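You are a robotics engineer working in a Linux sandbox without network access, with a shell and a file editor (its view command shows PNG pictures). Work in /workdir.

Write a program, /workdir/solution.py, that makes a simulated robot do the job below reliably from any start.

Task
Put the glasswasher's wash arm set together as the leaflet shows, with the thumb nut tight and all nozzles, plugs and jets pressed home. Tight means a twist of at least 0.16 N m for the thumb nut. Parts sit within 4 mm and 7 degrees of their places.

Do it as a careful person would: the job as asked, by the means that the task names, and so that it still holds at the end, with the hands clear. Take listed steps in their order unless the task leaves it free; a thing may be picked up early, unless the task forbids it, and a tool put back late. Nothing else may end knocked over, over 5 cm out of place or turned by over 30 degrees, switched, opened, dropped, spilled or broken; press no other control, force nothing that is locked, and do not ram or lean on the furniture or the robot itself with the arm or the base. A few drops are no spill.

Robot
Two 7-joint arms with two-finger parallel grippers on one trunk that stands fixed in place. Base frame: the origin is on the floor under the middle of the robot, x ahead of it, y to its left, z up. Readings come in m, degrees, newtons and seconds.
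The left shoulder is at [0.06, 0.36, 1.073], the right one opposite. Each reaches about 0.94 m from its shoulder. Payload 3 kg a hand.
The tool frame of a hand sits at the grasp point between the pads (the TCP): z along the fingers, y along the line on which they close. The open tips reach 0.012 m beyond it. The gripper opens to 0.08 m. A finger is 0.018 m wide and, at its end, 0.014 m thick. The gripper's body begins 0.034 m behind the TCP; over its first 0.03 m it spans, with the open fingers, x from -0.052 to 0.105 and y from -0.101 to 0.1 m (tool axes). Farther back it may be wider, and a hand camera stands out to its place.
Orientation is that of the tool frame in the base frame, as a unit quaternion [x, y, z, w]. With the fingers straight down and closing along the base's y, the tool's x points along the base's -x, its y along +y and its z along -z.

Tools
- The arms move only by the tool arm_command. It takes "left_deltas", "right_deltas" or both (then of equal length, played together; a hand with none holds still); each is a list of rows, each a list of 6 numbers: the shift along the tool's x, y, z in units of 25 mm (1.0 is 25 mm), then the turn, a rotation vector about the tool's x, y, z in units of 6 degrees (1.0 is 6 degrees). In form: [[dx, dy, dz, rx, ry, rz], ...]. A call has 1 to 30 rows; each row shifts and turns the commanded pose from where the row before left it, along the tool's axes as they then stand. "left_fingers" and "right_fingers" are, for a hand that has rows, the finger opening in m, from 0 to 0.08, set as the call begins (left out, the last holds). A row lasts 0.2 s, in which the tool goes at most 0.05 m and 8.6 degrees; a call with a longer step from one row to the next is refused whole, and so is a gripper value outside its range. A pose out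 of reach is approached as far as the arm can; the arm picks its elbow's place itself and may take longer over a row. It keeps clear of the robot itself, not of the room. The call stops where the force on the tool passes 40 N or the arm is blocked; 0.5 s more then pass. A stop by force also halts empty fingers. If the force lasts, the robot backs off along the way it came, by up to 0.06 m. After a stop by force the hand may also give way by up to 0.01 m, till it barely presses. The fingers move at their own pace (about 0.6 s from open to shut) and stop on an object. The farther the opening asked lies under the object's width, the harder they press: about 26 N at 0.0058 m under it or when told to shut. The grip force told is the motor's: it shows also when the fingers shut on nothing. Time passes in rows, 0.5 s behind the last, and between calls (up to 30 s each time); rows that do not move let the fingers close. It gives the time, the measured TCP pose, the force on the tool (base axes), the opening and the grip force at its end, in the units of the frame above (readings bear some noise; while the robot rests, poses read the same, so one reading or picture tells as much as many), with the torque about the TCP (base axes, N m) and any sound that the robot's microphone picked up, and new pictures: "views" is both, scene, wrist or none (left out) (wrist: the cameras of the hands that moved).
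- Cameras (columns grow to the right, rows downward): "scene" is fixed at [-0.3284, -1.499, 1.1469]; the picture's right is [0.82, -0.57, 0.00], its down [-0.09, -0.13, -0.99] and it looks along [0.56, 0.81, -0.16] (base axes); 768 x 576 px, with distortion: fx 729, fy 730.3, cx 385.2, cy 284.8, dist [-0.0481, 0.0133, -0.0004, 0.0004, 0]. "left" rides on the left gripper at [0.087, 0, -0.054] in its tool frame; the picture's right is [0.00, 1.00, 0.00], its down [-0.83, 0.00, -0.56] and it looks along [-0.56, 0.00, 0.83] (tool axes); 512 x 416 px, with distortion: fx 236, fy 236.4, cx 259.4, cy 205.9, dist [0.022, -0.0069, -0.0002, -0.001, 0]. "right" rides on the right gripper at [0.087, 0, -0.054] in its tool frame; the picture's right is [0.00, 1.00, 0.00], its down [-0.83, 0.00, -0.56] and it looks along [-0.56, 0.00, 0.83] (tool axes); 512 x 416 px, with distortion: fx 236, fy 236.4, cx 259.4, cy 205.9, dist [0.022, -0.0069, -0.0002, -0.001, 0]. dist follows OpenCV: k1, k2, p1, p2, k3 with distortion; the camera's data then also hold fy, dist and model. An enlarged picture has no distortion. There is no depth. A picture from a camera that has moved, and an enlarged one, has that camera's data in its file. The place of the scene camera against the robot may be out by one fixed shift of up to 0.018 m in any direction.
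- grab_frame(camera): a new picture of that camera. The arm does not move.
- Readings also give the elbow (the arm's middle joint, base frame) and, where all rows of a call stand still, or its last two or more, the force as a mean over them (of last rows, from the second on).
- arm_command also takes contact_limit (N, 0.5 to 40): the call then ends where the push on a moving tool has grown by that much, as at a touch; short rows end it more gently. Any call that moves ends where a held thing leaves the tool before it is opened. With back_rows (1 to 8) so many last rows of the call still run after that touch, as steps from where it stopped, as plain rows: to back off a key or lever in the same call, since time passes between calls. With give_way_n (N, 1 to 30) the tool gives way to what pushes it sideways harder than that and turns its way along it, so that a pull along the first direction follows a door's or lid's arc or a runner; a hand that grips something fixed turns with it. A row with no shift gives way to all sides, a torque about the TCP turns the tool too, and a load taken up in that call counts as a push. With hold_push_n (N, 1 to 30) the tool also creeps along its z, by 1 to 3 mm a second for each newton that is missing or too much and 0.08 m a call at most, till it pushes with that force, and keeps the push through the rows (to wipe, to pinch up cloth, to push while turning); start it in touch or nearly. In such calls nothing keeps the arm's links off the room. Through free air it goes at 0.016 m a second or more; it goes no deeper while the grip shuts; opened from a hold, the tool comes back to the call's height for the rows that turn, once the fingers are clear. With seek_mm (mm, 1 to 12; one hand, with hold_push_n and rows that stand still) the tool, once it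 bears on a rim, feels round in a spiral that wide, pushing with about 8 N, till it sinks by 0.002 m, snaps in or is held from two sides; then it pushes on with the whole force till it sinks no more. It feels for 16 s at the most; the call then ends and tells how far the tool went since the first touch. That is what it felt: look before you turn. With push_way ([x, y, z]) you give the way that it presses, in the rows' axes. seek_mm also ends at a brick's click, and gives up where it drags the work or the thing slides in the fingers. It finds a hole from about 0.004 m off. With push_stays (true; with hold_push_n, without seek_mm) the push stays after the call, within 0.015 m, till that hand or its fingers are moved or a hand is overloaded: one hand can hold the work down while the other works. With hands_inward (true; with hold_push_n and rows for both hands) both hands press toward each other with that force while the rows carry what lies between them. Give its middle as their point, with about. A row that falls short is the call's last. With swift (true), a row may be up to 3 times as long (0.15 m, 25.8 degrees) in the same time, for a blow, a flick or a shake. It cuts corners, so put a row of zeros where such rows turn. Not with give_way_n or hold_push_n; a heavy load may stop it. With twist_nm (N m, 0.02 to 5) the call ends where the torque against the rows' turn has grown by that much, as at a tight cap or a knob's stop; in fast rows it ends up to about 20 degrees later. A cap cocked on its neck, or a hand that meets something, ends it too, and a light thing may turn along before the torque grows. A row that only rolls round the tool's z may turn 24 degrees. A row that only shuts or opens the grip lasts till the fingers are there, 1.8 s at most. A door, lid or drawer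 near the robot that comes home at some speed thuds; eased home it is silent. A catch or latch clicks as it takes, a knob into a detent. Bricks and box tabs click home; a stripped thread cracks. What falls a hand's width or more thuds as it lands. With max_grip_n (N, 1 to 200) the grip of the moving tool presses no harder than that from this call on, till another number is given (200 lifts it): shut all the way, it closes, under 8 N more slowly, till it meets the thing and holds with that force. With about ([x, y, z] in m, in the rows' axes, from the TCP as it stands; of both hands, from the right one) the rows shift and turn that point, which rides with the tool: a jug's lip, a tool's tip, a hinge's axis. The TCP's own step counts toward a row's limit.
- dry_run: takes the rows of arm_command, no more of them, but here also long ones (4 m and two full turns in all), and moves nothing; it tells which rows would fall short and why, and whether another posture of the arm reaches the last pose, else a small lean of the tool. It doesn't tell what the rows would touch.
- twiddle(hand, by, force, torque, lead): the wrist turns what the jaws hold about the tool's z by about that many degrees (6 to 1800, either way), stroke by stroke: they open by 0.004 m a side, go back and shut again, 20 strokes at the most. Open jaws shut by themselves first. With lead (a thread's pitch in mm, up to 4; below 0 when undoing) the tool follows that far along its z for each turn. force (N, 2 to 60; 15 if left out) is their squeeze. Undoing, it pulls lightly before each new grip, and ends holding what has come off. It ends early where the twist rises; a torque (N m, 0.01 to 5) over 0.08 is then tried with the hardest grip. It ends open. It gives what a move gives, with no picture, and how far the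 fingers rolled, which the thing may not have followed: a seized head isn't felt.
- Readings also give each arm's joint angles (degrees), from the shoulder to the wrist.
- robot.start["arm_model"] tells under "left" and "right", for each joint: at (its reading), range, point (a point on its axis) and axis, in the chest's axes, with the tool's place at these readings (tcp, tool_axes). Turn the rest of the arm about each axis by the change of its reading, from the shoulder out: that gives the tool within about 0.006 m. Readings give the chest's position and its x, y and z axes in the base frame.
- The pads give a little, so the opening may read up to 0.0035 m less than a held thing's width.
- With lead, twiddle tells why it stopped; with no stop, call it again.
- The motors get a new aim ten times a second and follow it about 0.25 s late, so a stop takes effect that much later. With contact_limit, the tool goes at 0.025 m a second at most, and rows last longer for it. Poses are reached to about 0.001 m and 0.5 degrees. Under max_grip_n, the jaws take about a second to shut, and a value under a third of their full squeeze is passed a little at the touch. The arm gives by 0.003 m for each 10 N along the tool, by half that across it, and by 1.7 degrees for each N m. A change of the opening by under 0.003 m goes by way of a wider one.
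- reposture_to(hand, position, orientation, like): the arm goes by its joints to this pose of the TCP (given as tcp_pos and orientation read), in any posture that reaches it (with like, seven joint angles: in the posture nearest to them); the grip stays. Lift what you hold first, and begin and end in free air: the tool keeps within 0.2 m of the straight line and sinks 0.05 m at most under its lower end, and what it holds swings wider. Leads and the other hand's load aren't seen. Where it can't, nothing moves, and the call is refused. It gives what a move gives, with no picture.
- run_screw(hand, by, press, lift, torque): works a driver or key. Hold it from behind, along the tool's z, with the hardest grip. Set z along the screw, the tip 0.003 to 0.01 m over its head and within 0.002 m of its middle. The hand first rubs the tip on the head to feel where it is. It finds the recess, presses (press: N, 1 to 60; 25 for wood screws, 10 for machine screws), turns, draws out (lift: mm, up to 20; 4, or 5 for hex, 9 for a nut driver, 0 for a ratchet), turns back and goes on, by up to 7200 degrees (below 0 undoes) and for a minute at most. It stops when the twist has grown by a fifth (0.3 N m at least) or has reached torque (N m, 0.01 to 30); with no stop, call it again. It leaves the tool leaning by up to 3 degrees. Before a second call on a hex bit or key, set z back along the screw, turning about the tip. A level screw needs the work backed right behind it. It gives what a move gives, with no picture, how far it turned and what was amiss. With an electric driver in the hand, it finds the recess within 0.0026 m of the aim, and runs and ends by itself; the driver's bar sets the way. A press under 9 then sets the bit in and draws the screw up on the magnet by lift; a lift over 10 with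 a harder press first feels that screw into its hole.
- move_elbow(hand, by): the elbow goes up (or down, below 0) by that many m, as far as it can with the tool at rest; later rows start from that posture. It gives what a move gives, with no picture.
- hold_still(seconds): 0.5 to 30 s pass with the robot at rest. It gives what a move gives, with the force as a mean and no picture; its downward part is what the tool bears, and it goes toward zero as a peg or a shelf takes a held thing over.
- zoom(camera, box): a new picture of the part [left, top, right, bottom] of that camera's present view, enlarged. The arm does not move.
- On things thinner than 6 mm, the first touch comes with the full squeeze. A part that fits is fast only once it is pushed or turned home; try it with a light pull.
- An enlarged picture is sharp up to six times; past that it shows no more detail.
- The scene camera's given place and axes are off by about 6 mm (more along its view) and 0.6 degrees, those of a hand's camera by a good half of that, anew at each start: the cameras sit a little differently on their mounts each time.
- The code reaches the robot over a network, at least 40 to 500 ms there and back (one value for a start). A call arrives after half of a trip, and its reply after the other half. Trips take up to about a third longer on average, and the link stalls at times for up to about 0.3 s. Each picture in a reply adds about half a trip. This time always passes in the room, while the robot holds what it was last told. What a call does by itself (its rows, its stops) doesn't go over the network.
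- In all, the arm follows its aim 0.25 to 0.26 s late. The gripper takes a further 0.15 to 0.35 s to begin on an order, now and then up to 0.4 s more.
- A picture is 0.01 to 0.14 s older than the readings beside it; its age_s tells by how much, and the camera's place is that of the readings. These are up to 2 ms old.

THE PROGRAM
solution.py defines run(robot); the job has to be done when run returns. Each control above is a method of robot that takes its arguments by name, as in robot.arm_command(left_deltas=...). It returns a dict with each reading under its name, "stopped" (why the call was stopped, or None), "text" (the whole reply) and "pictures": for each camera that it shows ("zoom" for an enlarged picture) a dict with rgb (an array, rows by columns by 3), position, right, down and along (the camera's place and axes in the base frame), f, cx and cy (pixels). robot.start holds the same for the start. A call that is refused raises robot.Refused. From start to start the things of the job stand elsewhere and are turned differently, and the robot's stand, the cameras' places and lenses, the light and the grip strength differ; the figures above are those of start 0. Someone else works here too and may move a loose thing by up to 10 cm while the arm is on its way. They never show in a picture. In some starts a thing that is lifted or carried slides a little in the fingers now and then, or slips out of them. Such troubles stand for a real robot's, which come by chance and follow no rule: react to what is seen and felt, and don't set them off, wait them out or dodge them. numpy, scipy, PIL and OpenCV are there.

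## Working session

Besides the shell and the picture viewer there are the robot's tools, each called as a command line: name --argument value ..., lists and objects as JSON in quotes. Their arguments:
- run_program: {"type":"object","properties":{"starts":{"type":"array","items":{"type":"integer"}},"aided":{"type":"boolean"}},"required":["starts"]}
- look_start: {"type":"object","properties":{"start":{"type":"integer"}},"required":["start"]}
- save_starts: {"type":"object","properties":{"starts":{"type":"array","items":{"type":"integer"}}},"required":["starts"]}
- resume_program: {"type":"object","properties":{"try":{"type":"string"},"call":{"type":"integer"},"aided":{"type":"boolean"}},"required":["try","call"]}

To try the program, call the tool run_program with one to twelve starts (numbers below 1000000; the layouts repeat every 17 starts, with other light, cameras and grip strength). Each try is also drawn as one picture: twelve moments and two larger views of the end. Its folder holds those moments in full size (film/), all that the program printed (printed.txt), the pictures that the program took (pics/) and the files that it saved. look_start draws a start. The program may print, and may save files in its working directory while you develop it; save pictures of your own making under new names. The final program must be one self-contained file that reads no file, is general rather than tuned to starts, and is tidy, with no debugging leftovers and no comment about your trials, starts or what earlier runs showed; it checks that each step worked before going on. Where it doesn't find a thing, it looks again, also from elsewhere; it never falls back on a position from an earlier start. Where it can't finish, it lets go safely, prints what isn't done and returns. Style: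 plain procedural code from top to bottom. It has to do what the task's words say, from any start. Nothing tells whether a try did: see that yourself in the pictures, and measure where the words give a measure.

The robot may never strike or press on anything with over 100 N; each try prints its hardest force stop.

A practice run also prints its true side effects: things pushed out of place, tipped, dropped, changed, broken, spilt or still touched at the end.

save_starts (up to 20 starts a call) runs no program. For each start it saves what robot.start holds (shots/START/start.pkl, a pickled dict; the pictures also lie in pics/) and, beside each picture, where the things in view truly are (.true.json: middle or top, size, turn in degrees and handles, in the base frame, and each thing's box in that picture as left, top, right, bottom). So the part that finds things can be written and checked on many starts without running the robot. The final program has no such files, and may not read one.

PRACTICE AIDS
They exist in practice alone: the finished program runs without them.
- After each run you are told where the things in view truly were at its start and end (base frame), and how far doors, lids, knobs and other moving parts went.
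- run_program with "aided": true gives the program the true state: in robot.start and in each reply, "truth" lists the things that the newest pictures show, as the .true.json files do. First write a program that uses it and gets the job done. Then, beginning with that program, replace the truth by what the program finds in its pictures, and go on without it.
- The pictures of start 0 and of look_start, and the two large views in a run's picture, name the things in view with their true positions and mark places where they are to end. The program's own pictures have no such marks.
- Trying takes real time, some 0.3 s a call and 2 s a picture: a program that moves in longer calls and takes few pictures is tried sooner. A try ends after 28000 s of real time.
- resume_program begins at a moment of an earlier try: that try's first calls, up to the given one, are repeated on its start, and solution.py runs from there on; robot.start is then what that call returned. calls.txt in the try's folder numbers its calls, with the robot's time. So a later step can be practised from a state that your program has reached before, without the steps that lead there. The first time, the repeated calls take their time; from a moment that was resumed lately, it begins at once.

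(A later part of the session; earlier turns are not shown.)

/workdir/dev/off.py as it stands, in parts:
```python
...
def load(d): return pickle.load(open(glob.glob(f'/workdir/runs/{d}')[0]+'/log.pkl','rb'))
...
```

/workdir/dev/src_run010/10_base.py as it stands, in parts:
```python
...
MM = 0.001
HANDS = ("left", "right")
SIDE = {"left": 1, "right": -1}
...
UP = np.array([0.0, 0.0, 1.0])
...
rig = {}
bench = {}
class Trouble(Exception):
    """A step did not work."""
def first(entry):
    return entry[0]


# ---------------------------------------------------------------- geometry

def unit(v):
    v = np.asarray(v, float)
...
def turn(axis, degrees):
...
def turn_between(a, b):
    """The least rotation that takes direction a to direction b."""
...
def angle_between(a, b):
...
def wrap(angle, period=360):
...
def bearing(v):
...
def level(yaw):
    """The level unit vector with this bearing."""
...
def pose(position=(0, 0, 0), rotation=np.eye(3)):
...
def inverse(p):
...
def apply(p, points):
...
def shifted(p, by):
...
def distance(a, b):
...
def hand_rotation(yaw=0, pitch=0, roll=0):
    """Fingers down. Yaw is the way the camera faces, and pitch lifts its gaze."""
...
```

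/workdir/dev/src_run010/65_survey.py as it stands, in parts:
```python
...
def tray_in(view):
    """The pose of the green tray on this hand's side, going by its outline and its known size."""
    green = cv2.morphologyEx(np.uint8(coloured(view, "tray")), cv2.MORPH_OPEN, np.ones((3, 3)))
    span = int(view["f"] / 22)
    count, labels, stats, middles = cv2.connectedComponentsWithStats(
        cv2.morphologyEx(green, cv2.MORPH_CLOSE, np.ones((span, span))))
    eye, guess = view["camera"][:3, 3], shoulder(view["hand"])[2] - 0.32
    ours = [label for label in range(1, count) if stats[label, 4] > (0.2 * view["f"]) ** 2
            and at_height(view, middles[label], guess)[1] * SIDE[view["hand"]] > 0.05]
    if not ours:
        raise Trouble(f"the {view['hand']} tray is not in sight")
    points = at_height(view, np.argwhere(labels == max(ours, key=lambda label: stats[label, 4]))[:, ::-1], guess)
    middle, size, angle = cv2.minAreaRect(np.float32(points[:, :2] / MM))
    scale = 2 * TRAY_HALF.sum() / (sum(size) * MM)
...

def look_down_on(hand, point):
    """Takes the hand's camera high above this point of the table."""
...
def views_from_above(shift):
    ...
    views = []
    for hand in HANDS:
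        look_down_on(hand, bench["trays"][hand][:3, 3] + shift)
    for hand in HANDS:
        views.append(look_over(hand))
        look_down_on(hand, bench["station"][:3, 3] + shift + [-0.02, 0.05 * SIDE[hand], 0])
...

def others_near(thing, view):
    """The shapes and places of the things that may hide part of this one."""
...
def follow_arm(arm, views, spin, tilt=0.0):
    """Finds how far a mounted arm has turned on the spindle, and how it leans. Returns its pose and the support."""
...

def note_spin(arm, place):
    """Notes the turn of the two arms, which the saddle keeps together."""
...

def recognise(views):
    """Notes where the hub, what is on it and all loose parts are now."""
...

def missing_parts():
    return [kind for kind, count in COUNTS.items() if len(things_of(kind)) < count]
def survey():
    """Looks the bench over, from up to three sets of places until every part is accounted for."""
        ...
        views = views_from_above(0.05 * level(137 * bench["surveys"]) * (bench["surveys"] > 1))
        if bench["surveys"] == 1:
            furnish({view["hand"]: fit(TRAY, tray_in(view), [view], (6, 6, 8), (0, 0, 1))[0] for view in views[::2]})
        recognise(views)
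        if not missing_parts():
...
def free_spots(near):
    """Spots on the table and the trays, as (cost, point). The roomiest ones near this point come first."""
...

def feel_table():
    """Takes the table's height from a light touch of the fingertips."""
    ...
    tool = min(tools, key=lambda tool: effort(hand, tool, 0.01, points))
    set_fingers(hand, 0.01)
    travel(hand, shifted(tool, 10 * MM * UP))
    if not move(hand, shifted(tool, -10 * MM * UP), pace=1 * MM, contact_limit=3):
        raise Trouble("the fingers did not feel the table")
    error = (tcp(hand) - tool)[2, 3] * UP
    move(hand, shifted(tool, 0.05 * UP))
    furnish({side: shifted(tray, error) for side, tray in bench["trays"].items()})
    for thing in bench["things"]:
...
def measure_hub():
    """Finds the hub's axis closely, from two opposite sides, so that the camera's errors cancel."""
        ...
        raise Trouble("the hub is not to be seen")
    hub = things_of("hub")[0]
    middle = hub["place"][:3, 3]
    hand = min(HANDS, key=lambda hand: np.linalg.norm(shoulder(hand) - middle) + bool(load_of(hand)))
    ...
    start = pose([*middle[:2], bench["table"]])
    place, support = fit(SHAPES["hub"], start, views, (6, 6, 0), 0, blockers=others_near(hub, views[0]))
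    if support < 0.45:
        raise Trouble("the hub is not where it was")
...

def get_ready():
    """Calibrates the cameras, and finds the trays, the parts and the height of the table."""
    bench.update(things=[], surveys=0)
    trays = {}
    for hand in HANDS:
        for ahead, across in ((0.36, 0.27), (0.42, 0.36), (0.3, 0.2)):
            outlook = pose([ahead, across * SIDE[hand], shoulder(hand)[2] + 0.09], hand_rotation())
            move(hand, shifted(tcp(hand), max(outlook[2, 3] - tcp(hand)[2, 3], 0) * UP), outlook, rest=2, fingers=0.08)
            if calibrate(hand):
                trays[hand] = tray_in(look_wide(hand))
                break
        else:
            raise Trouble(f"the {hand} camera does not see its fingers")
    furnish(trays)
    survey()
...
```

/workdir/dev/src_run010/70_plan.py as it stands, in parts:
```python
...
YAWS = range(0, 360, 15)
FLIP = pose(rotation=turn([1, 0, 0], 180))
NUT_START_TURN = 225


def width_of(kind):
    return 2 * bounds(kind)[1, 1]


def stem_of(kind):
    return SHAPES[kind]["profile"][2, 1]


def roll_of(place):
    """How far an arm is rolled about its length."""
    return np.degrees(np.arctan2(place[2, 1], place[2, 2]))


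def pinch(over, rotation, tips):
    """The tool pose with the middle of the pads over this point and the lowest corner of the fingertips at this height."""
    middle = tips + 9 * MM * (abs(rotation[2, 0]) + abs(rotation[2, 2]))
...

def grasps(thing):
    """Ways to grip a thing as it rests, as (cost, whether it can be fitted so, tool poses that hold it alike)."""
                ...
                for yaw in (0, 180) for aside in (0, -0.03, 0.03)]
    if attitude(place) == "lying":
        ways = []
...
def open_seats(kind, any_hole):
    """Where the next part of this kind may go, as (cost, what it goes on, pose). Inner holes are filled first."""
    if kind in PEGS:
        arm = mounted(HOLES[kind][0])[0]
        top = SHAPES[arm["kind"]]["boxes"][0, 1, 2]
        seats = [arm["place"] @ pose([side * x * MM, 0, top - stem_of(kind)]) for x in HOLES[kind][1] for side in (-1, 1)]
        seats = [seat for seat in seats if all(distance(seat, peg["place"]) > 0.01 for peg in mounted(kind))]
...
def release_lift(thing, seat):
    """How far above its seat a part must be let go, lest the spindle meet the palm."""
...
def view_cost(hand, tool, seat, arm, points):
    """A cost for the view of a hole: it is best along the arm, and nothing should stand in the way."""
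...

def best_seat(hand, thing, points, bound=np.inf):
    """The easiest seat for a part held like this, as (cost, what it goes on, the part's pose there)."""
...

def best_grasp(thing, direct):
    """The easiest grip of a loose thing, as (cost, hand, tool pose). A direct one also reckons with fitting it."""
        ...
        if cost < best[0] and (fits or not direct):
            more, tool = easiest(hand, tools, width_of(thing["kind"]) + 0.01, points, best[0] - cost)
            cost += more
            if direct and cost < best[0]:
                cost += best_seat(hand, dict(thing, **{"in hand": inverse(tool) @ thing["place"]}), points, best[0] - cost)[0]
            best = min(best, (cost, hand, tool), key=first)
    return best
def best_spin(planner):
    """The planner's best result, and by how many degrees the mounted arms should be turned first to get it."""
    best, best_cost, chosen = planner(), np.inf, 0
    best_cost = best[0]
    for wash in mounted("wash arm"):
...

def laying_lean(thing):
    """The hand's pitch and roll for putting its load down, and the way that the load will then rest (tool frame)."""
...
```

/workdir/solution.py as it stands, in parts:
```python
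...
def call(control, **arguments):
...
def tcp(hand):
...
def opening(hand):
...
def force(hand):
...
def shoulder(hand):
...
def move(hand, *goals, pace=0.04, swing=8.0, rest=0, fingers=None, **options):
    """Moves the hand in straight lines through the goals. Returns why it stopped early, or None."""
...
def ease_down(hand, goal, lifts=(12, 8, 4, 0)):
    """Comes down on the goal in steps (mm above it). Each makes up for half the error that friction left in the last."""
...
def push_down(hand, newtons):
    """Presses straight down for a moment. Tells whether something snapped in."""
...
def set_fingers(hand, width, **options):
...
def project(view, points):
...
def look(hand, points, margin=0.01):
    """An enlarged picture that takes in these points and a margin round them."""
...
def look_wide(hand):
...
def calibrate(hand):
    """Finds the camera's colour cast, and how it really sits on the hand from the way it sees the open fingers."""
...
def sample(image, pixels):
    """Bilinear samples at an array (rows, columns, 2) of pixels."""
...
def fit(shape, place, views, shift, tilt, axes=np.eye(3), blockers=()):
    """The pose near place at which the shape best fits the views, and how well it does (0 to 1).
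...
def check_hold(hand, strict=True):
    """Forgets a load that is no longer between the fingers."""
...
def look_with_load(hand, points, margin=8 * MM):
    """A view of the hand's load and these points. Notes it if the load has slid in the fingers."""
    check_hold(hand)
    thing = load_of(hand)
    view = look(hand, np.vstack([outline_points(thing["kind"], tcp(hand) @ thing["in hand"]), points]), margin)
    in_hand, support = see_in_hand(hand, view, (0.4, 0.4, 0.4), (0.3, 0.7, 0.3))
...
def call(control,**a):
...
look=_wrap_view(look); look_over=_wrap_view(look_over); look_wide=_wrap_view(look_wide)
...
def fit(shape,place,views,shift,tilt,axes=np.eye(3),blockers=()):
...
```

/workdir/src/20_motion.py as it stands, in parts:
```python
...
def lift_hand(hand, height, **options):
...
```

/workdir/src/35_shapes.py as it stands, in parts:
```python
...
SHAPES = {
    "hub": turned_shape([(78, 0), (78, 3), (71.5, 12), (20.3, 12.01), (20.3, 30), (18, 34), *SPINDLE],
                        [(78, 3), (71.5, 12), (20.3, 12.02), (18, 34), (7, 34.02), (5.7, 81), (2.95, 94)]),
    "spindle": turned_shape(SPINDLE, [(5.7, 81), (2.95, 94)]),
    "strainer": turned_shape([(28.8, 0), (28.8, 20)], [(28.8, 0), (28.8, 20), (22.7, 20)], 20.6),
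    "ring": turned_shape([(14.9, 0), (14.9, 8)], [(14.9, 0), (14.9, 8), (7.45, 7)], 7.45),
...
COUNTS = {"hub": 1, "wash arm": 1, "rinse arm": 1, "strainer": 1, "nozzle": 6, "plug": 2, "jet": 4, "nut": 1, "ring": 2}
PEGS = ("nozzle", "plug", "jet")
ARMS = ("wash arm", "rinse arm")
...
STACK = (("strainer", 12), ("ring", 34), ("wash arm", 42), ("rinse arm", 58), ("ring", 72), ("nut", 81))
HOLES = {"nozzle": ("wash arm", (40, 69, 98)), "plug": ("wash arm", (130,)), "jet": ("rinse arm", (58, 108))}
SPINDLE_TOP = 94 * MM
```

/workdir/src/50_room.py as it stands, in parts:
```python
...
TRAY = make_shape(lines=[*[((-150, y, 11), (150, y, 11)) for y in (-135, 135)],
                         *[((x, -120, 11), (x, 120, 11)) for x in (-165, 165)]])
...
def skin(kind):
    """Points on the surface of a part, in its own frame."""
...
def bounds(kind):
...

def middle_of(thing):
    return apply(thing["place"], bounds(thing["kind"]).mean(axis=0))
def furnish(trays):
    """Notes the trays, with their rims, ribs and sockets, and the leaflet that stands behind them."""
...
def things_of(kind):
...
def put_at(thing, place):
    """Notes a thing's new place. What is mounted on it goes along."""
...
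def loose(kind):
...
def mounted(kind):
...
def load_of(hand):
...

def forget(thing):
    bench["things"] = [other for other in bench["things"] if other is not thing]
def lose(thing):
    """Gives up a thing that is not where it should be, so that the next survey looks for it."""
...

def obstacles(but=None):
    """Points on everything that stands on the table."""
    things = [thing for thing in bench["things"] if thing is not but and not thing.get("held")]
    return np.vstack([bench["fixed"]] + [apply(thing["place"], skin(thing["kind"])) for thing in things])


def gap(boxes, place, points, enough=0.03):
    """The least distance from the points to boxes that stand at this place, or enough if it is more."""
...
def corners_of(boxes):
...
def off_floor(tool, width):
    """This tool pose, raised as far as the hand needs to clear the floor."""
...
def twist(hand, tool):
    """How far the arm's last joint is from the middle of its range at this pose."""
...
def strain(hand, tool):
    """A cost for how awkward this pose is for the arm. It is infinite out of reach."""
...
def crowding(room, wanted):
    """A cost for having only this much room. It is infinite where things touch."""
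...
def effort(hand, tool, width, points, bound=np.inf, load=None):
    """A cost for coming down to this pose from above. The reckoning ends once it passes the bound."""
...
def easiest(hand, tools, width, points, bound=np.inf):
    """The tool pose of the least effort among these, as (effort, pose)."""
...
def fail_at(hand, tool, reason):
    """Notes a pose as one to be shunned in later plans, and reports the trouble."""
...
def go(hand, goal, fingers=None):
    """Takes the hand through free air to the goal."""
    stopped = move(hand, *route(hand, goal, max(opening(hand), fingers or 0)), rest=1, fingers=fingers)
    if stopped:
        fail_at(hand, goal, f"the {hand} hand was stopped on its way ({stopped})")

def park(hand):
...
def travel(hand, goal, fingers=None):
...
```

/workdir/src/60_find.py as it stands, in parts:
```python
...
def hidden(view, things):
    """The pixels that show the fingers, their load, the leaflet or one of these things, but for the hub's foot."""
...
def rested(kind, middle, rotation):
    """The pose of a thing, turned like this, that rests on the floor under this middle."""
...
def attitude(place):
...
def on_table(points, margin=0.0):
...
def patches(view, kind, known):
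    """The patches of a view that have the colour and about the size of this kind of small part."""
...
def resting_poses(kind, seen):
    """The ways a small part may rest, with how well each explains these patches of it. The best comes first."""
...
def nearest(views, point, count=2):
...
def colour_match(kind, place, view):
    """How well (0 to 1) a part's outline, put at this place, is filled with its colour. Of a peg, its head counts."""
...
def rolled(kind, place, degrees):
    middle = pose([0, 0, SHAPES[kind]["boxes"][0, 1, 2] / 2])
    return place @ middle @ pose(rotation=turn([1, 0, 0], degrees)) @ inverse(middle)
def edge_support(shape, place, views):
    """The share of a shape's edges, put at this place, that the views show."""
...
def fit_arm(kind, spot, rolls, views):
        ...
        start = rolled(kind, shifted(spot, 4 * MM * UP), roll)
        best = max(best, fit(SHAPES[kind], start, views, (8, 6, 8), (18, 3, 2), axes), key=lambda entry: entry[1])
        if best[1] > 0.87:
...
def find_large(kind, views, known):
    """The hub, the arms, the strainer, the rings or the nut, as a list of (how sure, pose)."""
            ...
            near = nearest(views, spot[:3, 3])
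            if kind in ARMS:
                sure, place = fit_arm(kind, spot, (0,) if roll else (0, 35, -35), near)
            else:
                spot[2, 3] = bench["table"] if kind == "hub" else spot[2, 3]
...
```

```bash
cd /workdir; python3 - <<'EOF'
def sub(path, old, new, count=1):
    s=open(path).read()
    assert s.count(old)==1, (path, old, s.count(old))
    open(path,'w').write(s.replace(old,new))
def between(path, a, b, new):
    s=open(path).read(); i=s.index(a); j=s.index(b,i) if b else len(s)
    open(path,'w').write(s[:i]+new+s[j:])

# ---- room
sub('src/50_room.py','''def forget(thing):''','''def standing(but=None):
    """All things that are not in a hand."""
    return [thing for thing in bench["things"] if thing is not but and not thing.get("held")]


def forget(thing):''')
sub('src/50_room.py','''    things = [thing for thing in bench["things"] if thing is not but and not thing.get("held")]
    return np.vstack([bench["fixed"]] + [apply(thing["place"], skin(thing["kind"])) for thing in things])
''','''    return np.vstack([bench["fixed"]] + [apply(thing["place"], skin(thing["kind"])) for thing in standing(but)])
''')
sub('src/50_room.py','''def obstacles(but=None):''','''def check_hold(hand):
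    """Gives up a load that is no longer between the fingers."""
    thing = load_of(hand)
    if thing and opening(hand) < 0.6 * thing["grip"]:
        forget(thing)
        raise Trouble(f"the {thing['kind']} has slipped out of the fingers")


def obstacles(but=None):''')
sub('src/50_room.py','''    if stopped:
        fail_at(hand, goal,''','''    check_hold(hand)
    if stopped:
        fail_at(hand, goal,''')

# ---- survey
P='src/65_survey.py'
sub(P,'''    for hand in HANDS:
        look_down_on(hand, bench["trays"][hand][:3, 3] + shift)
    for hand in HANDS:
''','''    for hand in sorted(HANDS, key=lambda hand: SIDE[hand] * tcp(hand)[1, 3]):
        look_down_on(hand, bench["trays"][hand][:3, 3] + shift)
    for hand in HANDS:
''')
between(P,'def others_near','def note_spin','''def others_near(thing):
    """The shapes and places of the things that may hide part of this one."""
    near = [other for other in standing(but=thing) if distance(other["place"], thing["place"]) < 0.16]
    return [(SHAPES[other["kind"]], other["place"]) for other in near]


''')
between(P,'def recognise','def missing_parts','''def follow_arm(arm, view, spin, tilt):
    """Finds a mounted arm, which may have turned and tilted by so many degrees. Notes the turn and returns its pose."""
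    place, support = fit(SHAPES[arm["kind"]], arm["place"], [view], (1.5, 1, 0.5), (tilt / 2, tilt, spin),
                         arm["place"][:3, :3], others_near(arm))
    if support < 0.42:
        raise Trouble(f"the {arm['kind']} is not where it was")
    note_spin(arm, place)
    return place


def empty_holes(kind):
    """The seats for this kind of peg that are still to be filled, as (arm, pose). Inner ones come first."""
    holes = []
    for arm, x, side in itertools.product(mounted(HOLES[kind][0]), HOLES[kind][1], (-1, 1)):
        seat = arm["place"] @ pose([side * x * MM, 0, section_of(arm["kind"])[1] - stem_of(kind)])
        if all(distance(seat, peg["place"]) > 0.01 for peg in mounted(kind)):
            holes.append((arm, seat))
    return holes


def shows(view, thing):
    """Whether a loose thing's middle lies in a view, and not behind the hub or what is on it."""
    screens = [other for other in standing() if other.get("on") or other["kind"] == "hub"]
    return sample(np.float32(~hidden(view, screens)), project(view, middle_of(thing))[None, None]).item() > 0.5


def still_there(thing, views):
    """Whether a loose thing may be taken to be where it was. Pegs in plain sight are rather looked for anew."""
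    kind = thing["kind"]
    views = [view for view in nearest(views, middle_of(thing), 3) if shows(view, thing)]
    for view in views if kind not in PEGS else ():
        place, support = fit(SHAPES[kind], thing["place"], [view], (3, 3, 1), 1, blockers=others_near(thing))
        if support * colour_match(kind, place, view) > 0.6:
            return True
    return not views


def recheck_hub(hub, views):
    """Notes where the hub is now, how its arms are turned and which pegs have come to stand in their holes."""
    sure, place = max(find_large("hub", views, []), key=first)
    if sure > 0.4 and distance(place, hub["place"]) > 5 * MM:
        put_at(hub, place)
    hub["measured"] = False
    near = nearest(views, hub["place"][:3, 3])
    for wash in mounted("wash arm"):
        starts = [wash["place"] @ pose(rotation=turn(UP, spin)) for spin in (0, 45, -45, 90)]
        fits = [fit(SHAPES["wash arm"], start, near, (2, 2, 1), (0, 0, 24), blockers=others_near(wash)) for start in starts]
        note_spin(wash, max(fits, key=second)[0])
    for kind in PEGS:
        for arm, seat in empty_holes(kind):
            if any(colour_match(kind, seat, view) == 1 for view in near):
                bench["things"].append({"kind": kind, "place": seat, "on": arm})


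def recognise(views):
    """Brings up to date what is known of the hub and of all loose parts."""
    for hub in things_of("hub"):
        recheck_hub(hub, views)
    for thing in standing():
        if thing["kind"] != "hub" and not thing.get("on") and not still_there(thing, views):
            forget(thing)
    for kind, count in COUNTS.items():
        for find in (find_small,) if kind in PEGS else (find_large, find_small) if kind == "nut" else (find_large,):
            missing = count - len(things_of(kind))
            found = sorted(find(kind, views, standing()), key=first, reverse=True) if missing > 0 else []
            bench["things"] += [{"kind": kind, "place": place} for sure, place in found[:missing]
                                if sure > (0.6 if kind in ARMS else 0.5)]


''')
sub(P,'''    for hand in HANDS:
        check_hold(hand, strict=False)
''','')
sub(P,'''    set_fingers(hand, 0.01)
    travel(hand, shifted(tool, 10 * MM * UP))
    if not move(hand, shifted(tool, -10 * MM * UP), pace=1 * MM, contact_limit=3):
        raise Trouble("the fingers did not feel the table")
    error = (tcp(hand) - tool)[2, 3] * UP
    move(hand, shifted(tool, 0.05 * UP))
''','''    travel(hand, shifted(tool, 10 * MM * UP), 0.01)
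    error = feel_height(hand, tool, 10 * MM) * UP
''')
sub(P,'''def feel_table():''','''def feel_height(hand, tool, leeway):
    """Lowers the fingertips until they touch, and lifts them again. Returns how far above this pose that was."""
    move(hand, shifted(tool, -leeway * UP), pace=1 * MM, contact_limit=3)
    if force(hand)[2] < 1.5:
        move(hand, shifted(tool, -leeway * UP), pace=1 * MM, contact_limit=3)
    height = (tcp(hand) - tool)[2, 3]
    lift_hand(hand, 0.05)
    if height < 1.5 * MM - leeway:
        raise Trouble("the fingertips felt nothing where they should have")
    return height


def feel_table():''')
sub(P,'''blockers=others_near(hub, views[0]))
    if support < 0.45:''','''blockers=others_near(hub))
    if support < 0.38:''')
between(P,'def get_ready',None,'''def get_ready():
    """Calibrates the hand cameras and finds the two trays."""
    trays = {}
    for hand in HANDS:
        for ahead, across in ((0.36, 0.27), (0.42, 0.36), (0.3, 0.2)):
            outlook = pose([ahead, across * SIDE[hand], shoulder(hand)[2] + 0.09], hand_rotation())
            move(hand, shifted(tcp(hand), max(outlook[2, 3] - tcp(hand)[2, 3], 0) * UP), outlook, rest=2, fingers=0.08)
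            trays[hand] = tray_in(look_wide(hand)) if calibrate(hand) else None
            if trays[hand] is not None:
                break
        else:
            raise Trouble(f"the {hand} camera does not see its fingers and its tray")
    furnish(trays)
''')
sub(P,'''    """The pose of the green tray on this hand's side, going by its outline and its known size."""''','''    """The pose of the green tray on this hand's side, going by its outline and its known size, or None."""''')
sub(P,'''        raise Trouble(f"the {view['hand']} tray is not in sight")''','''        return None''')
sub(P,'''        if bench["surveys"] == 1:
            furnish({view["hand"]: fit(TRAY, tray_in(view), [view], (6, 6, 8), (0, 0, 1))[0] for view in views[::2]})
''','''        if not bench["things"]:
            trays = {view["hand"]: (view, tray_in(view)) for view in views[::2]}
            furnish({hand: bench["trays"][hand] if tray is None else fit(TRAY, tray, [view], (6, 6, 8), (0, 0, 1))[0]
                     for hand, (view, tray) in trays.items()})
''')
sub('src/10_base.py','''    return entry[0]
''','''    return entry[0]


def second(entry):
    return entry[1]
''')
sub('src/60_find.py','key=lambda entry: entry[1])','key=second)')
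sub('src/60_find.py','''SHAPES[kind]["boxes"][0, 1, 2] / 2''','''section_of(kind)[1] / 2''')
sub('src/50_room.py','''def middle_of(thing):''','''def width_of(kind):
    return 2 * bounds(kind)[1, 1]


def section_of(kind):
    """An arm's width and height, without its saddle."""
    return SHAPES[kind]["boxes"][0, 1, 1:] * [2, 1]


def stem_of(kind):
    return SHAPES[kind]["profile"][2, 1]


def middle_of(thing):''')

# ---- plan
P='src/70_plan.py'
between(P,'def width_of','def roll_of','')
sub(P,'''NUT_START_TURN = 225
''','''NUT_START_TURN = 225
SPARE_OPENING = 11 * MM
TOPPLE_OPENING = 60 * MM
''')
sub(P,'''def pinch(over, rotation, tips):
    """The tool pose with the middle of the pads over this point and the lowest corner of the fingertips at this height."""''',
'''def on_its_side(thing):
    return thing["kind"] in ARMS and abs(roll_of(thing["place"])) > 55


def span(thing, tool):
    """How wide a thing is between the fingers of a hand at this pose."""
    return np.ptp(apply(inverse(tool) @ thing["place"], skin(thing["kind"]))[:, 1])


def pinch(over, rotation, tips):
    """The tool pose with the middle of the pads over this point and the fingertips' lowest corner at this height."""''')
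sub(P,'''def grasps(thing):''','''def rolled_grasps(arm):
    """Ways to grip an arm that leans on something or lies on its side. The hand may lean along with it."""
    axis, roll = arm["place"][:3, 0], roll_of(arm["place"])
    leans = (0,) if on_its_side(arm) else (15, 8, 0)
    ways = []
    for lean, depth, aside, yaw in itertools.product(leans, (4, 2, -0.5), (0, -0.03, 0.03, -0.06, 0.06), (0, 180)):
        frame = pose(middle_of(arm) + aside * axis, turn(axis, lean * np.sign(roll)))
        tool = frame @ pinch(0 * UP, hand_rotation(bearing(axis) + yaw), -depth * MM)
        raised = off_floor(tool, span(arm, tool) + SPARE_OPENING)
        ways.append((10 * abs(aside) + (4 - depth + distance(raised, tool) / MM) ** 2 / 8, False, [raised]))
    return ways


def grasps(thing):''')
between(P,'''    if kind in ARMS:
        middle, along''','''    if attitude(place) == "lying":''','''    if kind in ARMS:
        return rolled_grasps(thing)
''')
between(P,'''    if kind in PEGS:
        arm = mounted(HOLES''','''    hub = things_of("hub")[0]
    height''','''    if kind in PEGS:
        holes = [(distance(seat, arm["place"]), arm, seat) for arm, seat in empty_holes(kind)]
        return [(0, arm, seat) for radius, arm, seat in holes if any_hole or radius < holes[0][0] + 0.01]
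''')
between(P,'def best_seat','def best_grasp','''def fit_to_mount(thing):
    """Whether a part is held square enough to be brought to its seat."""
    kind, axes = thing["kind"], thing["in hand"][:3, :3]
    if kind in ARMS and abs(axes[1, 2]) > np.sin(np.radians(5)):
        return False
    return angle_between(axes[:, 2], -UP) < (4 if kind == "nut" else 68 if kind in PEGS else 40)


def best_seat(hand, thing, points, bound=np.inf):
    """The easiest seat for a part held like this, as (cost, what it goes on, the part's pose there)."""
    kind, grip = thing["kind"], inverse(thing["in hand"])
    sideways = angle_between(thing["in hand"][:3, 2], -UP) > 40
    options = []
    for cost, base, seat in open_seats(kind, sideways) if fit_to_mount(thing) else ():
        for spin in (0, 180) if kind in ARMS else YAWS:
            place = seat @ pose(rotation=turn(UP, spin))
            tool = shifted(place @ grip, (0.013 if kind == "nut" else release_lift(thing, seat)) * UP)
            turned = strain(hand, tool @ pose(rotation=turn(UP, NUT_START_TURN))) / 4 if kind == "nut" else 0
            if kind != "nut" or 85 < twist(hand, tool) < 135:
                options.append((cost + turned + strain(hand, tool), cost + turned, base, place, tool))
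    best = (np.inf, None, None)
    for least, cost, base, place, tool in sorted(options, key=first):
        if least >= min(best[0], bound):
            break
        cost += effort(hand, tool, width_of(kind) + 6 * MM, points, min(best[0], bound) - cost)
        if kind in PEGS and cost < best[0]:
            cost += view_cost(hand, tool, place, base, points)
        best = min(best, (cost, base, place), key=first)
    return best


''')
sub(P,'''easiest(hand, tools, width_of(thing["kind"]) + 0.01, points, best[0] - cost)''','''easiest(hand, tools, span(thing, tools[0]) + SPARE_OPENING, points, best[0] - cost)''')
sub(P,'''                cost += best_seat(hand, dict(thing, **{"in hand": inverse(tool) @ thing["place"]}), points, best[0] - cost)[0]
''','''                held = {"kind": thing["kind"], "in hand": inverse(tool) @ thing["place"]}
                cost += best_seat(hand, held, points, best[0] - cost)[0]
''')
sub(P,'''    best, best_cost, chosen = planner(), np.inf, 0
''','''    best, chosen = planner(), 0
''')
between(P,'def laying_lean',None,'''def best_topple(arm):
    """The easiest way to tip an arm from its side onto its back with one pad, as (cost, hand, first pose, last pose)."""
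    kind, place, middle, points = arm["kind"], arm["place"], middle_of(arm), obstacles(but=arm)
    away = -unit(place[:3, 2] * [1, 1, 0])
    flat = rested(kind, middle + section_of(kind).mean() * away, rolled(kind, place, -roll_of(place))[:3, :3])
    room = gap(bounds(kind)[None], flat, points) * lies_on_table(kind, flat)
    over = middle + (TOPPLE_OPENING / 2 - section_of(kind)[1] / 2 - 5 * MM) * away
    best = (np.inf, None, None, None)
    for hand, yaw in itertools.product(HANDS, (0, 180)):
        start = pinch(over, hand_rotation(bearing(place[:3, 0]) + yaw), middle[2] + 4.5 * MM)
        end = shifted(start, 0.025 * away + 0.009 * UP)
        cost = crowding(room, 0.015) + sum(effort(hand, tool, TOPPLE_OPENING, points) for tool in (start, end))
        best = min(best, (cost, hand, start, end), key=first)
    return best


def lies_on_table(kind, place):
    return on_table(apply(place, corners_of(bounds(kind)[None])), 0.025).all()


def laying_pitch(thing):
    """The hand's pitch for putting its load down, and the direction (tool frame) that will point up once that rests."""
    axes = thing["in hand"][:3, :3]
    if thing["kind"] in ARMS:
        upward = axes[:, 2] if abs(axes[1, 2]) < 0.82 else -np.sign(axes[2, 1]) * axes[:, 1]
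        return -wrap(np.degrees(np.arctan2(axes[2, 0], axes[0, 0])), 180), upward
    upright = np.degrees(np.arctan2(-axes[0, 2], -axes[2, 2]))
    pitch = upright if abs(upright) < 40 else upright - 90 * np.sign(upright)
    return np.clip(pitch, -47, 30), hand_rotation(0, pitch)[2]


def retake_cost(thing, points, bound):
    """A cost for the next thing to be done with a part that rests like this."""
    if on_its_side(thing):
        return best_topple(thing)[0]
    return min((cost + easiest(hand, tools, width_of(thing["kind"]) + SPARE_OPENING, points, bound)[0]
                for cost, fits, tools in grasps(thing) if fits for hand in HANDS), default=0)


def best_resting_place(hand, thing):
    """Where to put a part down so that it can be taken up again to be fitted, as (tool pose, the part's pose)."""
    kind, points, width = thing["kind"], obstacles(), opening(hand) + SPARE_OPENING
    pitch, upward = laying_pitch(thing)
    best = (np.inf, None, None)
    for spot_cost, spot in free_spots(tcp(hand)[:3, 3])[:150]:
        if spot_cost + 1.5 > best[0]:
            break
        for yaw in range(0, 360, 30):
            rotation = hand_rotation(yaw, pitch)
            held = rotation @ thing["in hand"][:3, :3]
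            tool = off_floor(rested(kind, spot, held) @ inverse(thing["in hand"]), width)
            cost = spot_cost + effort(hand, tool, width, points, best[0] - spot_cost, thing)
            place = rested(kind, spot, turn_between(rotation @ upward, UP) @ held)
            if cost < best[0] and lies_on_table(kind, place):
                cost += retake_cost({"kind": kind, "place": place}, points, best[0] - cost)
                best = min(best, (cost, tool, place), key=first)
    if best[1] is None:
        raise Trouble(f"there is no room to put the {kind} down")
    return best[1:]


''')
EOF
cat > src/80_handle.py <<'EOF'
# ---------------------------------------------------------------- taking parts up and putting them down

def outline_points(kind, place):
    """The points of a part that a picture of it should take in. Of an arm, that is its middle."""
    return apply(place, corners_of(np.clip(bounds(kind), -0.065, 0.065)[None]))


def held_place(hand):
    return tcp(hand) @ load_of(hand)["in hand"]


def hole_support(kind, place, views):
    return edge_support(dict(SHAPES[kind], lines=[]), place, views)


def examine_turned(thing, view):
    """The pose of a loose part other than an arm, and the support for it."""
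    kind, expected, middle = thing["kind"], thing["place"], middle_of(thing)
    starts, spread, blockers = [(0.0, expected)], (6, 6, 0), others_near(thing)
    if kind in PEGS or attitude(expected) != "upright":
        seen = patches(view, kind, [other for other in standing() if other.get("on")])
        patch = min(seen, key=lambda patch: np.linalg.norm(patch["point"] - middle), default=None)
        if patch is None or np.linalg.norm(patch["point"] - middle) > 0.03:
            lose(thing)
        poses, spread = resting_poses(kind, [patch]), (2, 2, 0)
        starts = [entry for entry in poses if attitude(entry[1]) != "lying"]
        starts += [entry for entry in poses if attitude(entry[1]) == "lying"][:3]
    fits = []
    for agreement, start in starts:
        swivel = 8 * (attitude(start) == "lying")
        place, support = fit(SHAPES[kind], start, [view], spread, (0, 0, swivel), blockers=blockers)
        fits.append((support + agreement + 0.08 * (start[:3, 2] @ expected[:3, 2]), place, support))
    _, place, support = max(fits, key=first)
    leaning, better = fit(SHAPES[kind], place, [view], (2, 2, 3), (11, 11, 0), blockers=blockers)
    return (leaning, better) if better > support + 0.12 else (place, support)


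def examine(thing, views):
    """Finds how a loose thing really rests, from close views. Tells whether that is much as expected."""
    kind, expected = thing["kind"], thing["place"]
    if kind in ARMS:
        place, support = fit(SHAPES[kind], expected, views, 6, (8, 2.5, 2.5), expected[:3, :3], others_near(thing))
        seen = support > 0.55 and (on_its_side(thing) or hole_support(kind, place, views) > 0.3)
    else:
        place, support = examine_turned(thing, views[0])
        seen = support > 0.4
    if not seen or colour_match(kind, place, views[0]) < 0.8:
        lose(thing)
    thing["place"] = place
    return distance(place, expected) < 8 * MM and angle_between(place[:3, 2], expected[:3, 2]) < 15


def inspect_side(arm):
    """Looks across an arm that lies on its side, to see which way its holes face."""
    kind, middle, points = arm["kind"], middle_of(arm), obstacles()
    views = []
    for side in (-90, 90):
        tools = [pose(middle + 0.09 * UP, hand_rotation(bearing(arm["place"][:3, 0]) + side + skew, pitch))
                 for pitch in (0, 15, -15) for skew in (0, -20, 20)]
        cost, tool, hand = min(((*easiest(hand, tools, 0.08, points), hand) for hand in HANDS), key=first)
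        if np.isfinite(cost):
            travel(hand, tool, 0.08)
            views.append(look(hand, apply(arm["place"], [[-0.11, 0, 0], [0.11, 0, 0]])))
    if not views:
        raise Trouble(f"the {kind} is out of reach")
    flat = rolled(kind, arm["place"], -roll_of(arm["place"]))
    fits = []
    for roll in (90, -90, 35, -35):
        start = rested(kind, middle, rolled(kind, flat, roll)[:3, :3])
        place, support = fit(SHAPES[kind], start, views, (7, 7, 3), (8, 2, 2), flat[:3, :3])
        holes = hole_support(kind, place, views)
        fits.append((support + 0.5 * (holes - 0.4) * (holes > 0), place))
    sure, arm["place"] = max(fits, key=first)
    arm["inspected"] = True
    if sure < 0.5:
        lose(arm)


def descend(hand, tool):
    """Lowers the open fingers round a thing."""
    ease_down(hand, tool, (30, 24))
    for pace, limit in ((6, 5), (2, 4)):
        move(hand, tool, pace=pace * MM, rest=1, contact_limit=limit)
        if tcp(hand)[2, 3] < tool[2, 3] + 3.5 * MM:
            return
    fail_at(hand, tool, "the fingers met something on their way down")


def topple(arm):
    """Tips an arm that lies on its side onto its back, so that its holes face up."""
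    _, hand, start, end = best_topple(arm)
    was = arm["place"]
    travel(hand, shifted(start, 0.055 * UP), TOPPLE_OPENING)
    examine(arm, [look(hand, outline_points(arm["kind"], was), 0.018)])
    start, end = (shifted(tool, (arm["place"] - was)[:3, 3] * [1, 1, 0]) for tool in (start, end))
    descend(hand, start)
    move(hand, end, pace=2 * MM, rest=2, contact_limit=6)
    lift_hand(hand, 0.05)
    forget(arm)
    survey()


def clamped(thing, tool):
    """Where the flat pads bring a thing as they shut: midway between them, with its axis along them."""
    across, middle = tool[:3, 1], middle_of(thing)
    axis = thing["place"][:3, 0 if thing["kind"] in ARMS else 2]
    squared = turn_between(axis, axis - across * (axis @ across))
    return pose(middle + across * ((tool[:3, 3] - middle) @ across), squared) @ shifted(thing["place"], -middle)


def take(hand, thing, tool):
    """Looks at a thing from above the planned grip, and takes it up if it rests as expected."""
    kind, was = thing["kind"], thing["place"]
    travel(hand, shifted(tool, 0.055 * UP), span(thing, tool) + SPARE_OPENING)
    views = [look(hand, outline_points(kind, was), 0.018)]
    if not examine(thing, views):
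        return
    planned = shifted(tool, (thing["place"] - was)[:3, 3])
    options = [option for _, _, tools in grasps(thing) for option in tools]
    tool = min(options, key=lambda option: np.linalg.norm((option - planned)[:3] * [1, 1, 1, 20]))
    descend(hand, tool)
    if kind in ARMS:
        examine(thing, views + [look(hand, outline_points(kind, thing["place"]))])
    grip = set_fingers(hand, 0)
    view = look(hand, outline_points(kind, thing["place"]), 6 * MM)
    spreads = ((0.7, 1, 0.7), (10, 0.7, 1.5)) if kind in ARMS else ((1.5, 0.8, 0.4), 2)
    axes = turn(UP, bearing(view["tool"][:3, 1]) - 90)
    place, support = fit(SHAPES[kind], clamped(thing, view["tool"]), [view], *spreads, axes)
    if not 0.7 * span(thing, tool) < grip < span(thing, tool) + 3 * MM:
        let_go(hand)
        forget(thing)
        fail_at(hand, tool, f"the fingers did not get hold of the {kind}")
    thing.update({"held": hand, "grip": grip, "in hand": inverse(view["tool"]) @ place, "support": support})
    lift_hand(hand, 0.035 if place[2, 3] < bench["table"] + 0.03 else 0.07)
    check_hold(hand)


def look_with_load(hand, points, margin=8 * MM):
    """A view of the hand's load and these points. Notes it if the load has slid in the fingers."""
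    check_hold(hand)
    thing = load_of(hand)
    view = look(hand, np.vstack([outline_points(thing["kind"], held_place(hand)), points]), margin)
    shape, start = view["in front"].pop()
    place, support = fit(shape, start, [view], 0.4, (0.3, 0.7, 0.3), view["tool"][:3, :3])
    if support < thing["support"] - 0.1:
        slid, better = fit(shape, start, [view], (6, 0.5, 8), (3, 20, 1), view["tool"][:3, :3])
        if better > support + 0.1:
            place, thing["support"] = slid, better
    thing["in hand"] = inverse(view["tool"]) @ place
    view["in front"].append((shape, place))
    return view


def let_go(hand, lift=0.06):
    """Opens the fingers a little and lifts the hand."""
    move(hand, rig["aim"][hand], rest=1, fingers=opening(hand) + SPARE_OPENING)
    if load_of(hand):
        load_of(hand)["held"] = None
    lift_hand(hand, lift)


def put_down(hand):
    """Puts the hand's load on a free spot, turned as near as may be to the way it is wanted."""
    check_hold(hand)
    thing = load_of(hand)
    tool, place = best_resting_place(hand, thing)
    travel(hand, shifted(tool, 0.04 * UP))
    move(hand, shifted(tool, 8 * MM * UP), pace=8 * MM, contact_limit=6)
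    move(hand, shifted(tool, -2 * MM * UP), pace=1 * MM, rest=1, contact_limit=2.5)
    thing["place"] = place
    let_go(hand)


def withdraw():
    """Lifts the hands clear and puts down what they hold. A load that is held fast is left where it is."""
    for hand in HANDS:
        thing = load_of(hand)
        if tcp(hand)[2, 3] < bench["table"] + 0.15 and lift_hand(hand, 0.05, contact_limit=12) and thing:
            let_go(hand)
            forget(thing)
    for hand in filter(load_of, HANDS):
        put_down(hand)


def track_arm(hand, arm, point):
    """Looks at a mounted arm round this point, notes how far it has turned and returns its pose."""
    view = look_with_load(hand, [point], 0.04) if load_of(hand) else look(hand, [point], 0.045)
    return follow_arm(arm, view, 12, 2)


def spin_arms(degrees):
    """Turns the mounted arms on the spindle, with one of them loose between the open fingers."""
    wash, points = mounted("wash arm")[0], obstacles()
    home = wash["place"]
    shares = np.linspace(0, 1, int(abs(degrees) / 5) + 2)
    spins = [home @ pose(rotation=turn(UP, share * degrees)) @ inverse(home) for share in shares]
    best = (np.inf, None, None, None)
    free_hands = [hand for hand in HANDS if not load_of(hand)]
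    for arm, hand in itertools.product([wash, *mounted("rinse arm")], free_hands):
        radius, tips = (0.113, 0.005) if arm is wash else (0.083, 0.004)
        for end, facing, pitch in itertools.product((0, 180), (0, 180), (0, 15, -15)):
            tools = [spin @ arm["place"] @ pinch(radius * level(end), hand_rotation(facing, pitch), tips) for spin in spins]
            cost = abs(pitch) / 15 + max(strain(hand, tool) for tool in tools)
            cost += effort(hand, tools[0], width_of(arm["kind"]) + SPARE_OPENING, points, best[0] - cost)
            best = min(best, (cost, hand, arm, tools), key=first)
    cost, hand, arm, tools = best
    if not np.isfinite(cost):
        raise Trouble("the arms cannot be turned")
    travel(hand, shifted(tools[0], 0.05 * UP), width_of(arm["kind"]) + SPARE_OPENING)
    track_arm(hand, arm, tools[0][:3, 3])
    tools = [wash["place"] @ inverse(home) @ tool for tool in tools]
    descend(hand, tools[0])
    set_fingers(hand, width_of(arm["kind"]) + 3 * MM)
    stopped = move(hand, *tools[1:], rest=3)
    let_go(hand)
    if stopped:
        fail_at(hand, tools[0], "the hand was stopped while turning the arms")
    put_at(wash, wash["place"] @ pose(rotation=turn(UP, degrees)))
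    track_arm(hand, arm, tools[-1][:3, 3])


EOF
cat > src/85_mount.py <<'EOF'
# ---------------------------------------------------------------- putting parts on the spindle

def tool_for(thing, place, lift=0.0):
    """The tool pose that holds the load this far above a place."""
    return shifted(place, lift * UP) @ inverse(thing["in hand"])


def sight_spindle(hand, base, seat):
    """Looks at the hand's load and the spindle together. Returns the load's seat as that picture has it."""
    hub = things_of("hub")[0]
    in_saddle = base["kind"] == "wash arm"
    spindle = apply(hub["place"], [0.06 * UP, SPINDLE_TOP * UP])
    view = look_with_load(hand, spindle, 0.03 if in_saddle else 8 * MM)
    start = pose([*seat[:2, 3], hub["place"][2, 3]])
    place, support = fit(SHAPES["spindle"], start, [view], (5, 5, 0), 0, blockers=others_near(hub))
    if support < 0.4 or distance(place, hub["place"]) > 5 * MM:
        raise Trouble("the hub is not where it was")
    yaw = bearing(base["place"][:3, 0])
    spun = bearing(follow_arm(base, view, 12, 2)[:3, 0]) - yaw if in_saddle else 0
    return pose([*place[:2, 3], seat[2, 3]], turn(UP, spun) @ seat[:3, :3])


def over_spindle(hand, base, seat):
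    """Brings the hand's load just above the spindle's tip. Returns its seat as the camera has it."""
    thing = load_of(hand)
    clear = bench["table"] + SPINDLE_TOP - seat[2, 3]
    hover = tool_for(thing, seat, clear + 0.022)
    hides_spindle = thing["kind"] in (*ARMS, "strainer")
    aside = 0.045 * hides_spindle * hover[:3, 1] * np.sign((shoulder(hand) - hover[:3, 3]) @ hover[:3, 1])
    travel(hand, shifted(hover, aside))
    seat = sight_spindle(hand, base, seat)
    ease_down(hand, tool_for(thing, seat, clear), (20, 16, 12, 8))
    if hides_spindle:
        look_with_load(hand, [seat[:3, 3] + clear * UP])
    else:
        seat = sight_spindle(hand, base, seat)
    ease_down(hand, tool_for(thing, seat, clear), (5, 3))
    return seat


def slide_down(hand, seat):
    """Lowers the load along the spindle, giving way to the side where it rubs."""
    thing = load_of(hand)
    lift = release_lift(thing, seat)
    goal = tool_for(thing, seat, lift or -1 * MM)
    for limit in (5, 10, 12, 12):
        move(hand, goal, pace=4 * MM, rest=1, contact_limit=limit)
        check_hold(hand)
        if tcp(hand)[2, 3] < goal[2, 3] + 3 * MM:
            return
        goal = pose([*(tcp(hand)[:2, 3] + force(hand)[:2] / 7 * MM), goal[2, 3]], goal[:3, :3])
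    if held_place(hand)[2, 3] > bench["table"] + SPINDLE_SHOULDER - 3 * MM:
        raise Trouble(f"the {thing['kind']} caught on the spindle")


def height_over_seat(kind, seat, view):
    """How far above its seat a part sits on the spindle, or None if it is not to be seen there."""
    blockers = others_near({"place": seat})
    fits = []
    for rise in np.arange(0, bench["table"] + SPINDLE_TOP - seat[2, 3], 6 * MM):
        tilt = (2, 2, 8 * (kind in ARMS))
        fits.append(fit(SHAPES[kind], shifted(seat, rise * UP), [view], (1.5, 1.5, 3), tilt, seat[:3, :3], blockers))
        if fits[0][1] > 0.7:
            break
    place, support = max(fits, key=second)
    return (place - seat)[2, 3] if support > 0.5 else None


def slide_on(hand, base, seat):
    """Puts the strainer, a ring or an arm on the spindle. One that slips on the way may have landed there, too."""
    thing = load_of(hand)
    kind = thing["kind"]
    try:
        aim = over_spindle(hand, base, seat)
        seat = pose(seat[:3, 3], aim[:3, :3])
        slide_down(hand, aim)
    except Trouble:
        if load_of(hand):
            raise
    let_go(hand, 0.07)
    forget(thing)
    rise = height_over_seat(kind, seat, look(hand, outline_points(kind, seat), 0.02))
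    if rise is None:
        yaw = bearing(seat[:3, 3] - shoulder(hand)) - 45 * SIDE[hand]
        travel(hand, pose(things_of("hub")[0]["place"][:3, 3] + 0.15 * UP, hand_rotation(yaw)), 0.08)
        rise = height_over_seat(kind, seat, look(hand, outline_points(kind, seat), 0.02))
    if rise is None:
        raise Trouble(f"the {kind} is not on the spindle")
    seated = rise < 3.5 * MM
    bench["things"].append({"kind": kind, "place": seat if seated else shifted(seat, rise * UP), "on": seated and base})


def start_nut(hand, base, seat):
    """Sets the thumb nut on the spindle and turns it until its thread has caught."""
    nut = load_of(hand)
    aim = over_spindle(hand, base, seat)
    if not fit_to_mount(nut):
        raise Trouble("the thumb nut has turned in the fingers")
    axis = [float(v) for v in nut["in hand"][:3, 3]]
    move(hand, tool_for(nut, aim, 4 * MM), pace=1.5 * MM, rest=1, contact_limit=3)
    call("arm_command", **{hand + "_deltas": [[0, 0, 0, 0, 0, NUT_START_TURN / 90]] * 15}, hold_push_n=4, about=axis)
    rig["aim"][hand] = tcp(hand)
    height = held_place(hand)[2, 3]
    if height > bench["table"] + SPINDLE_TOP - 3 * MM:
        raise Trouble("the thumb nut did not find the spindle")
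    nut.update(on=base, place=pose([*seat[:2, 3], max(height, seat[2, 3])]))
    let_go(hand, 0.03)


def tighten_nut():
    """Runs the thumb nut down until it is tight, and feels whether its top is then as low as it should be."""
    nut, hub = mounted("nut")[0], things_of("hub")[0]
    axis = hub["place"][:3, 3]
    hand = min(HANDS, key=lambda hand: np.linalg.norm(shoulder(hand) - axis))
    rotation = hand_rotation(bearing(axis - shoulder(hand)) - 45 * SIDE[hand])
    tool = pinch(axis, rotation, nut["place"][2, 3] + 7 * MM)
    travel(hand, shifted(tool, 0.04 * UP), 0.048)
    ease_down(hand, tool, (30, 20, 10, 0))
    if set_fingers(hand, width_of("nut") - 6 * MM) < width_of("nut") - 4 * MM:
        let_go(hand)
        lose(nut)
    for _ in range(6):
        stopped = call("twiddle", hand=hand, by=1500, force=20, torque=0.25, lead=1.25)["stopped"]
        if stopped:
            break
    rig["aim"][hand] = tcp(hand)
    hub["measured"] = False
    lift_hand(hand, 0.04)
    seat = shifted(hub["place"], STACK[-1][1] * MM * UP)
    top = pinch(axis, rotation, seat[2, 3] + bounds("nut")[1, 2])
    move(hand, shifted(top, 0.016 * UP), rest=3, fingers=0)
    rise = feel_height(hand, top, 6 * MM)
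    nut["place"] = shifted(seat, rise * UP)
    if "twist" not in str(stopped) or rise > 2.5 * MM:
        raise Trouble("the thumb nut is not tight")
    nut["home"] = True


# ---------------------------------------------------------------- putting pegs into their holes

def peg_over_hole(hand, arm, hole, tilt):
    """Looks at the held peg and the hole. Returns the arm's pose, and the peg's foot and the camera as seen from the hole."""
    view = look_with_load(hand, [apply(arm["place"], hole)], 0.025)
    place = follow_arm(arm, view, 4, tilt)
    points = [(view["tool"] @ load_of(hand)["in hand"])[:3, 3], view["camera"][:3, 3]]
    return (place, *(apply(inverse(place), points) - hole))


def press_in(hand):
    """Pushes down, harder if need be, until a peg snaps in, and then eases off. Tells whether it did snap."""
    snaps = rig["snaps"]
    for newtons in (12, 17):
        if rig["snaps"] == snaps:
            push_down(hand, newtons)
    push_down(hand, 2)
    return rig["snaps"] > snaps


def peg_height(hand, peg):
    """How far a peg in its hole stands proud of its seat. One that is not in its hole is given up."""
    kind, arm = peg["kind"], peg["on"]
    view = look(hand, outline_points(kind, peg["place"]), 0.03)
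    seat = follow_arm(arm, view, 8, 2) @ inverse(arm["place"]) @ peg["place"]
    place, _ = fit(SHAPES[kind], shifted(seat, 2 * MM * UP), [view], (0.5, 0.5, 5), 0, blockers=others_near(peg))
    if colour_match(kind, place, view) < 1:
        lose(peg)
    return (place - seat)[2, 3]


def insert(hand, arm, seat):
    """Sets a peg into its hole and presses it home. After a miss it aims nearer to or farther from the camera."""
    peg = load_of(hand)
    kind, stem = peg["kind"], stem_of(peg["kind"])
    on_arm = inverse(arm["place"]) @ seat
    hole = on_arm[:3, 3] + stem * UP
    travel(hand, tool_for(peg, seat, stem + 0.035))
    place = track_arm(hand, arm, apply(arm["place"], hole))
    snaps = rig["snaps"]
    for depth in (0, 0, 1.3, -1.3, 2.6, -2.6):
        offset = depth * MM * level(bearing(tcp(hand)[:3, 1]) - 90)
        ease_down(hand, shifted(tool_for(peg, place @ on_arm, stem), offset), (16, 12, 8, 4))
        aim = shifted(peg_over_hole(hand, arm, hole, 1.5)[0] @ on_arm, offset)
        ease_down(hand, tool_for(peg, aim, stem), (2.5,))
        move(hand, tool_for(peg, aim, -8 * MM), pace=1.5 * MM, contact_limit=3)
        push_down(hand, 4)
        _, foot, eye = peg_over_hole(hand, arm, hole, 4)
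        miss = np.linalg.norm(foot[:2])
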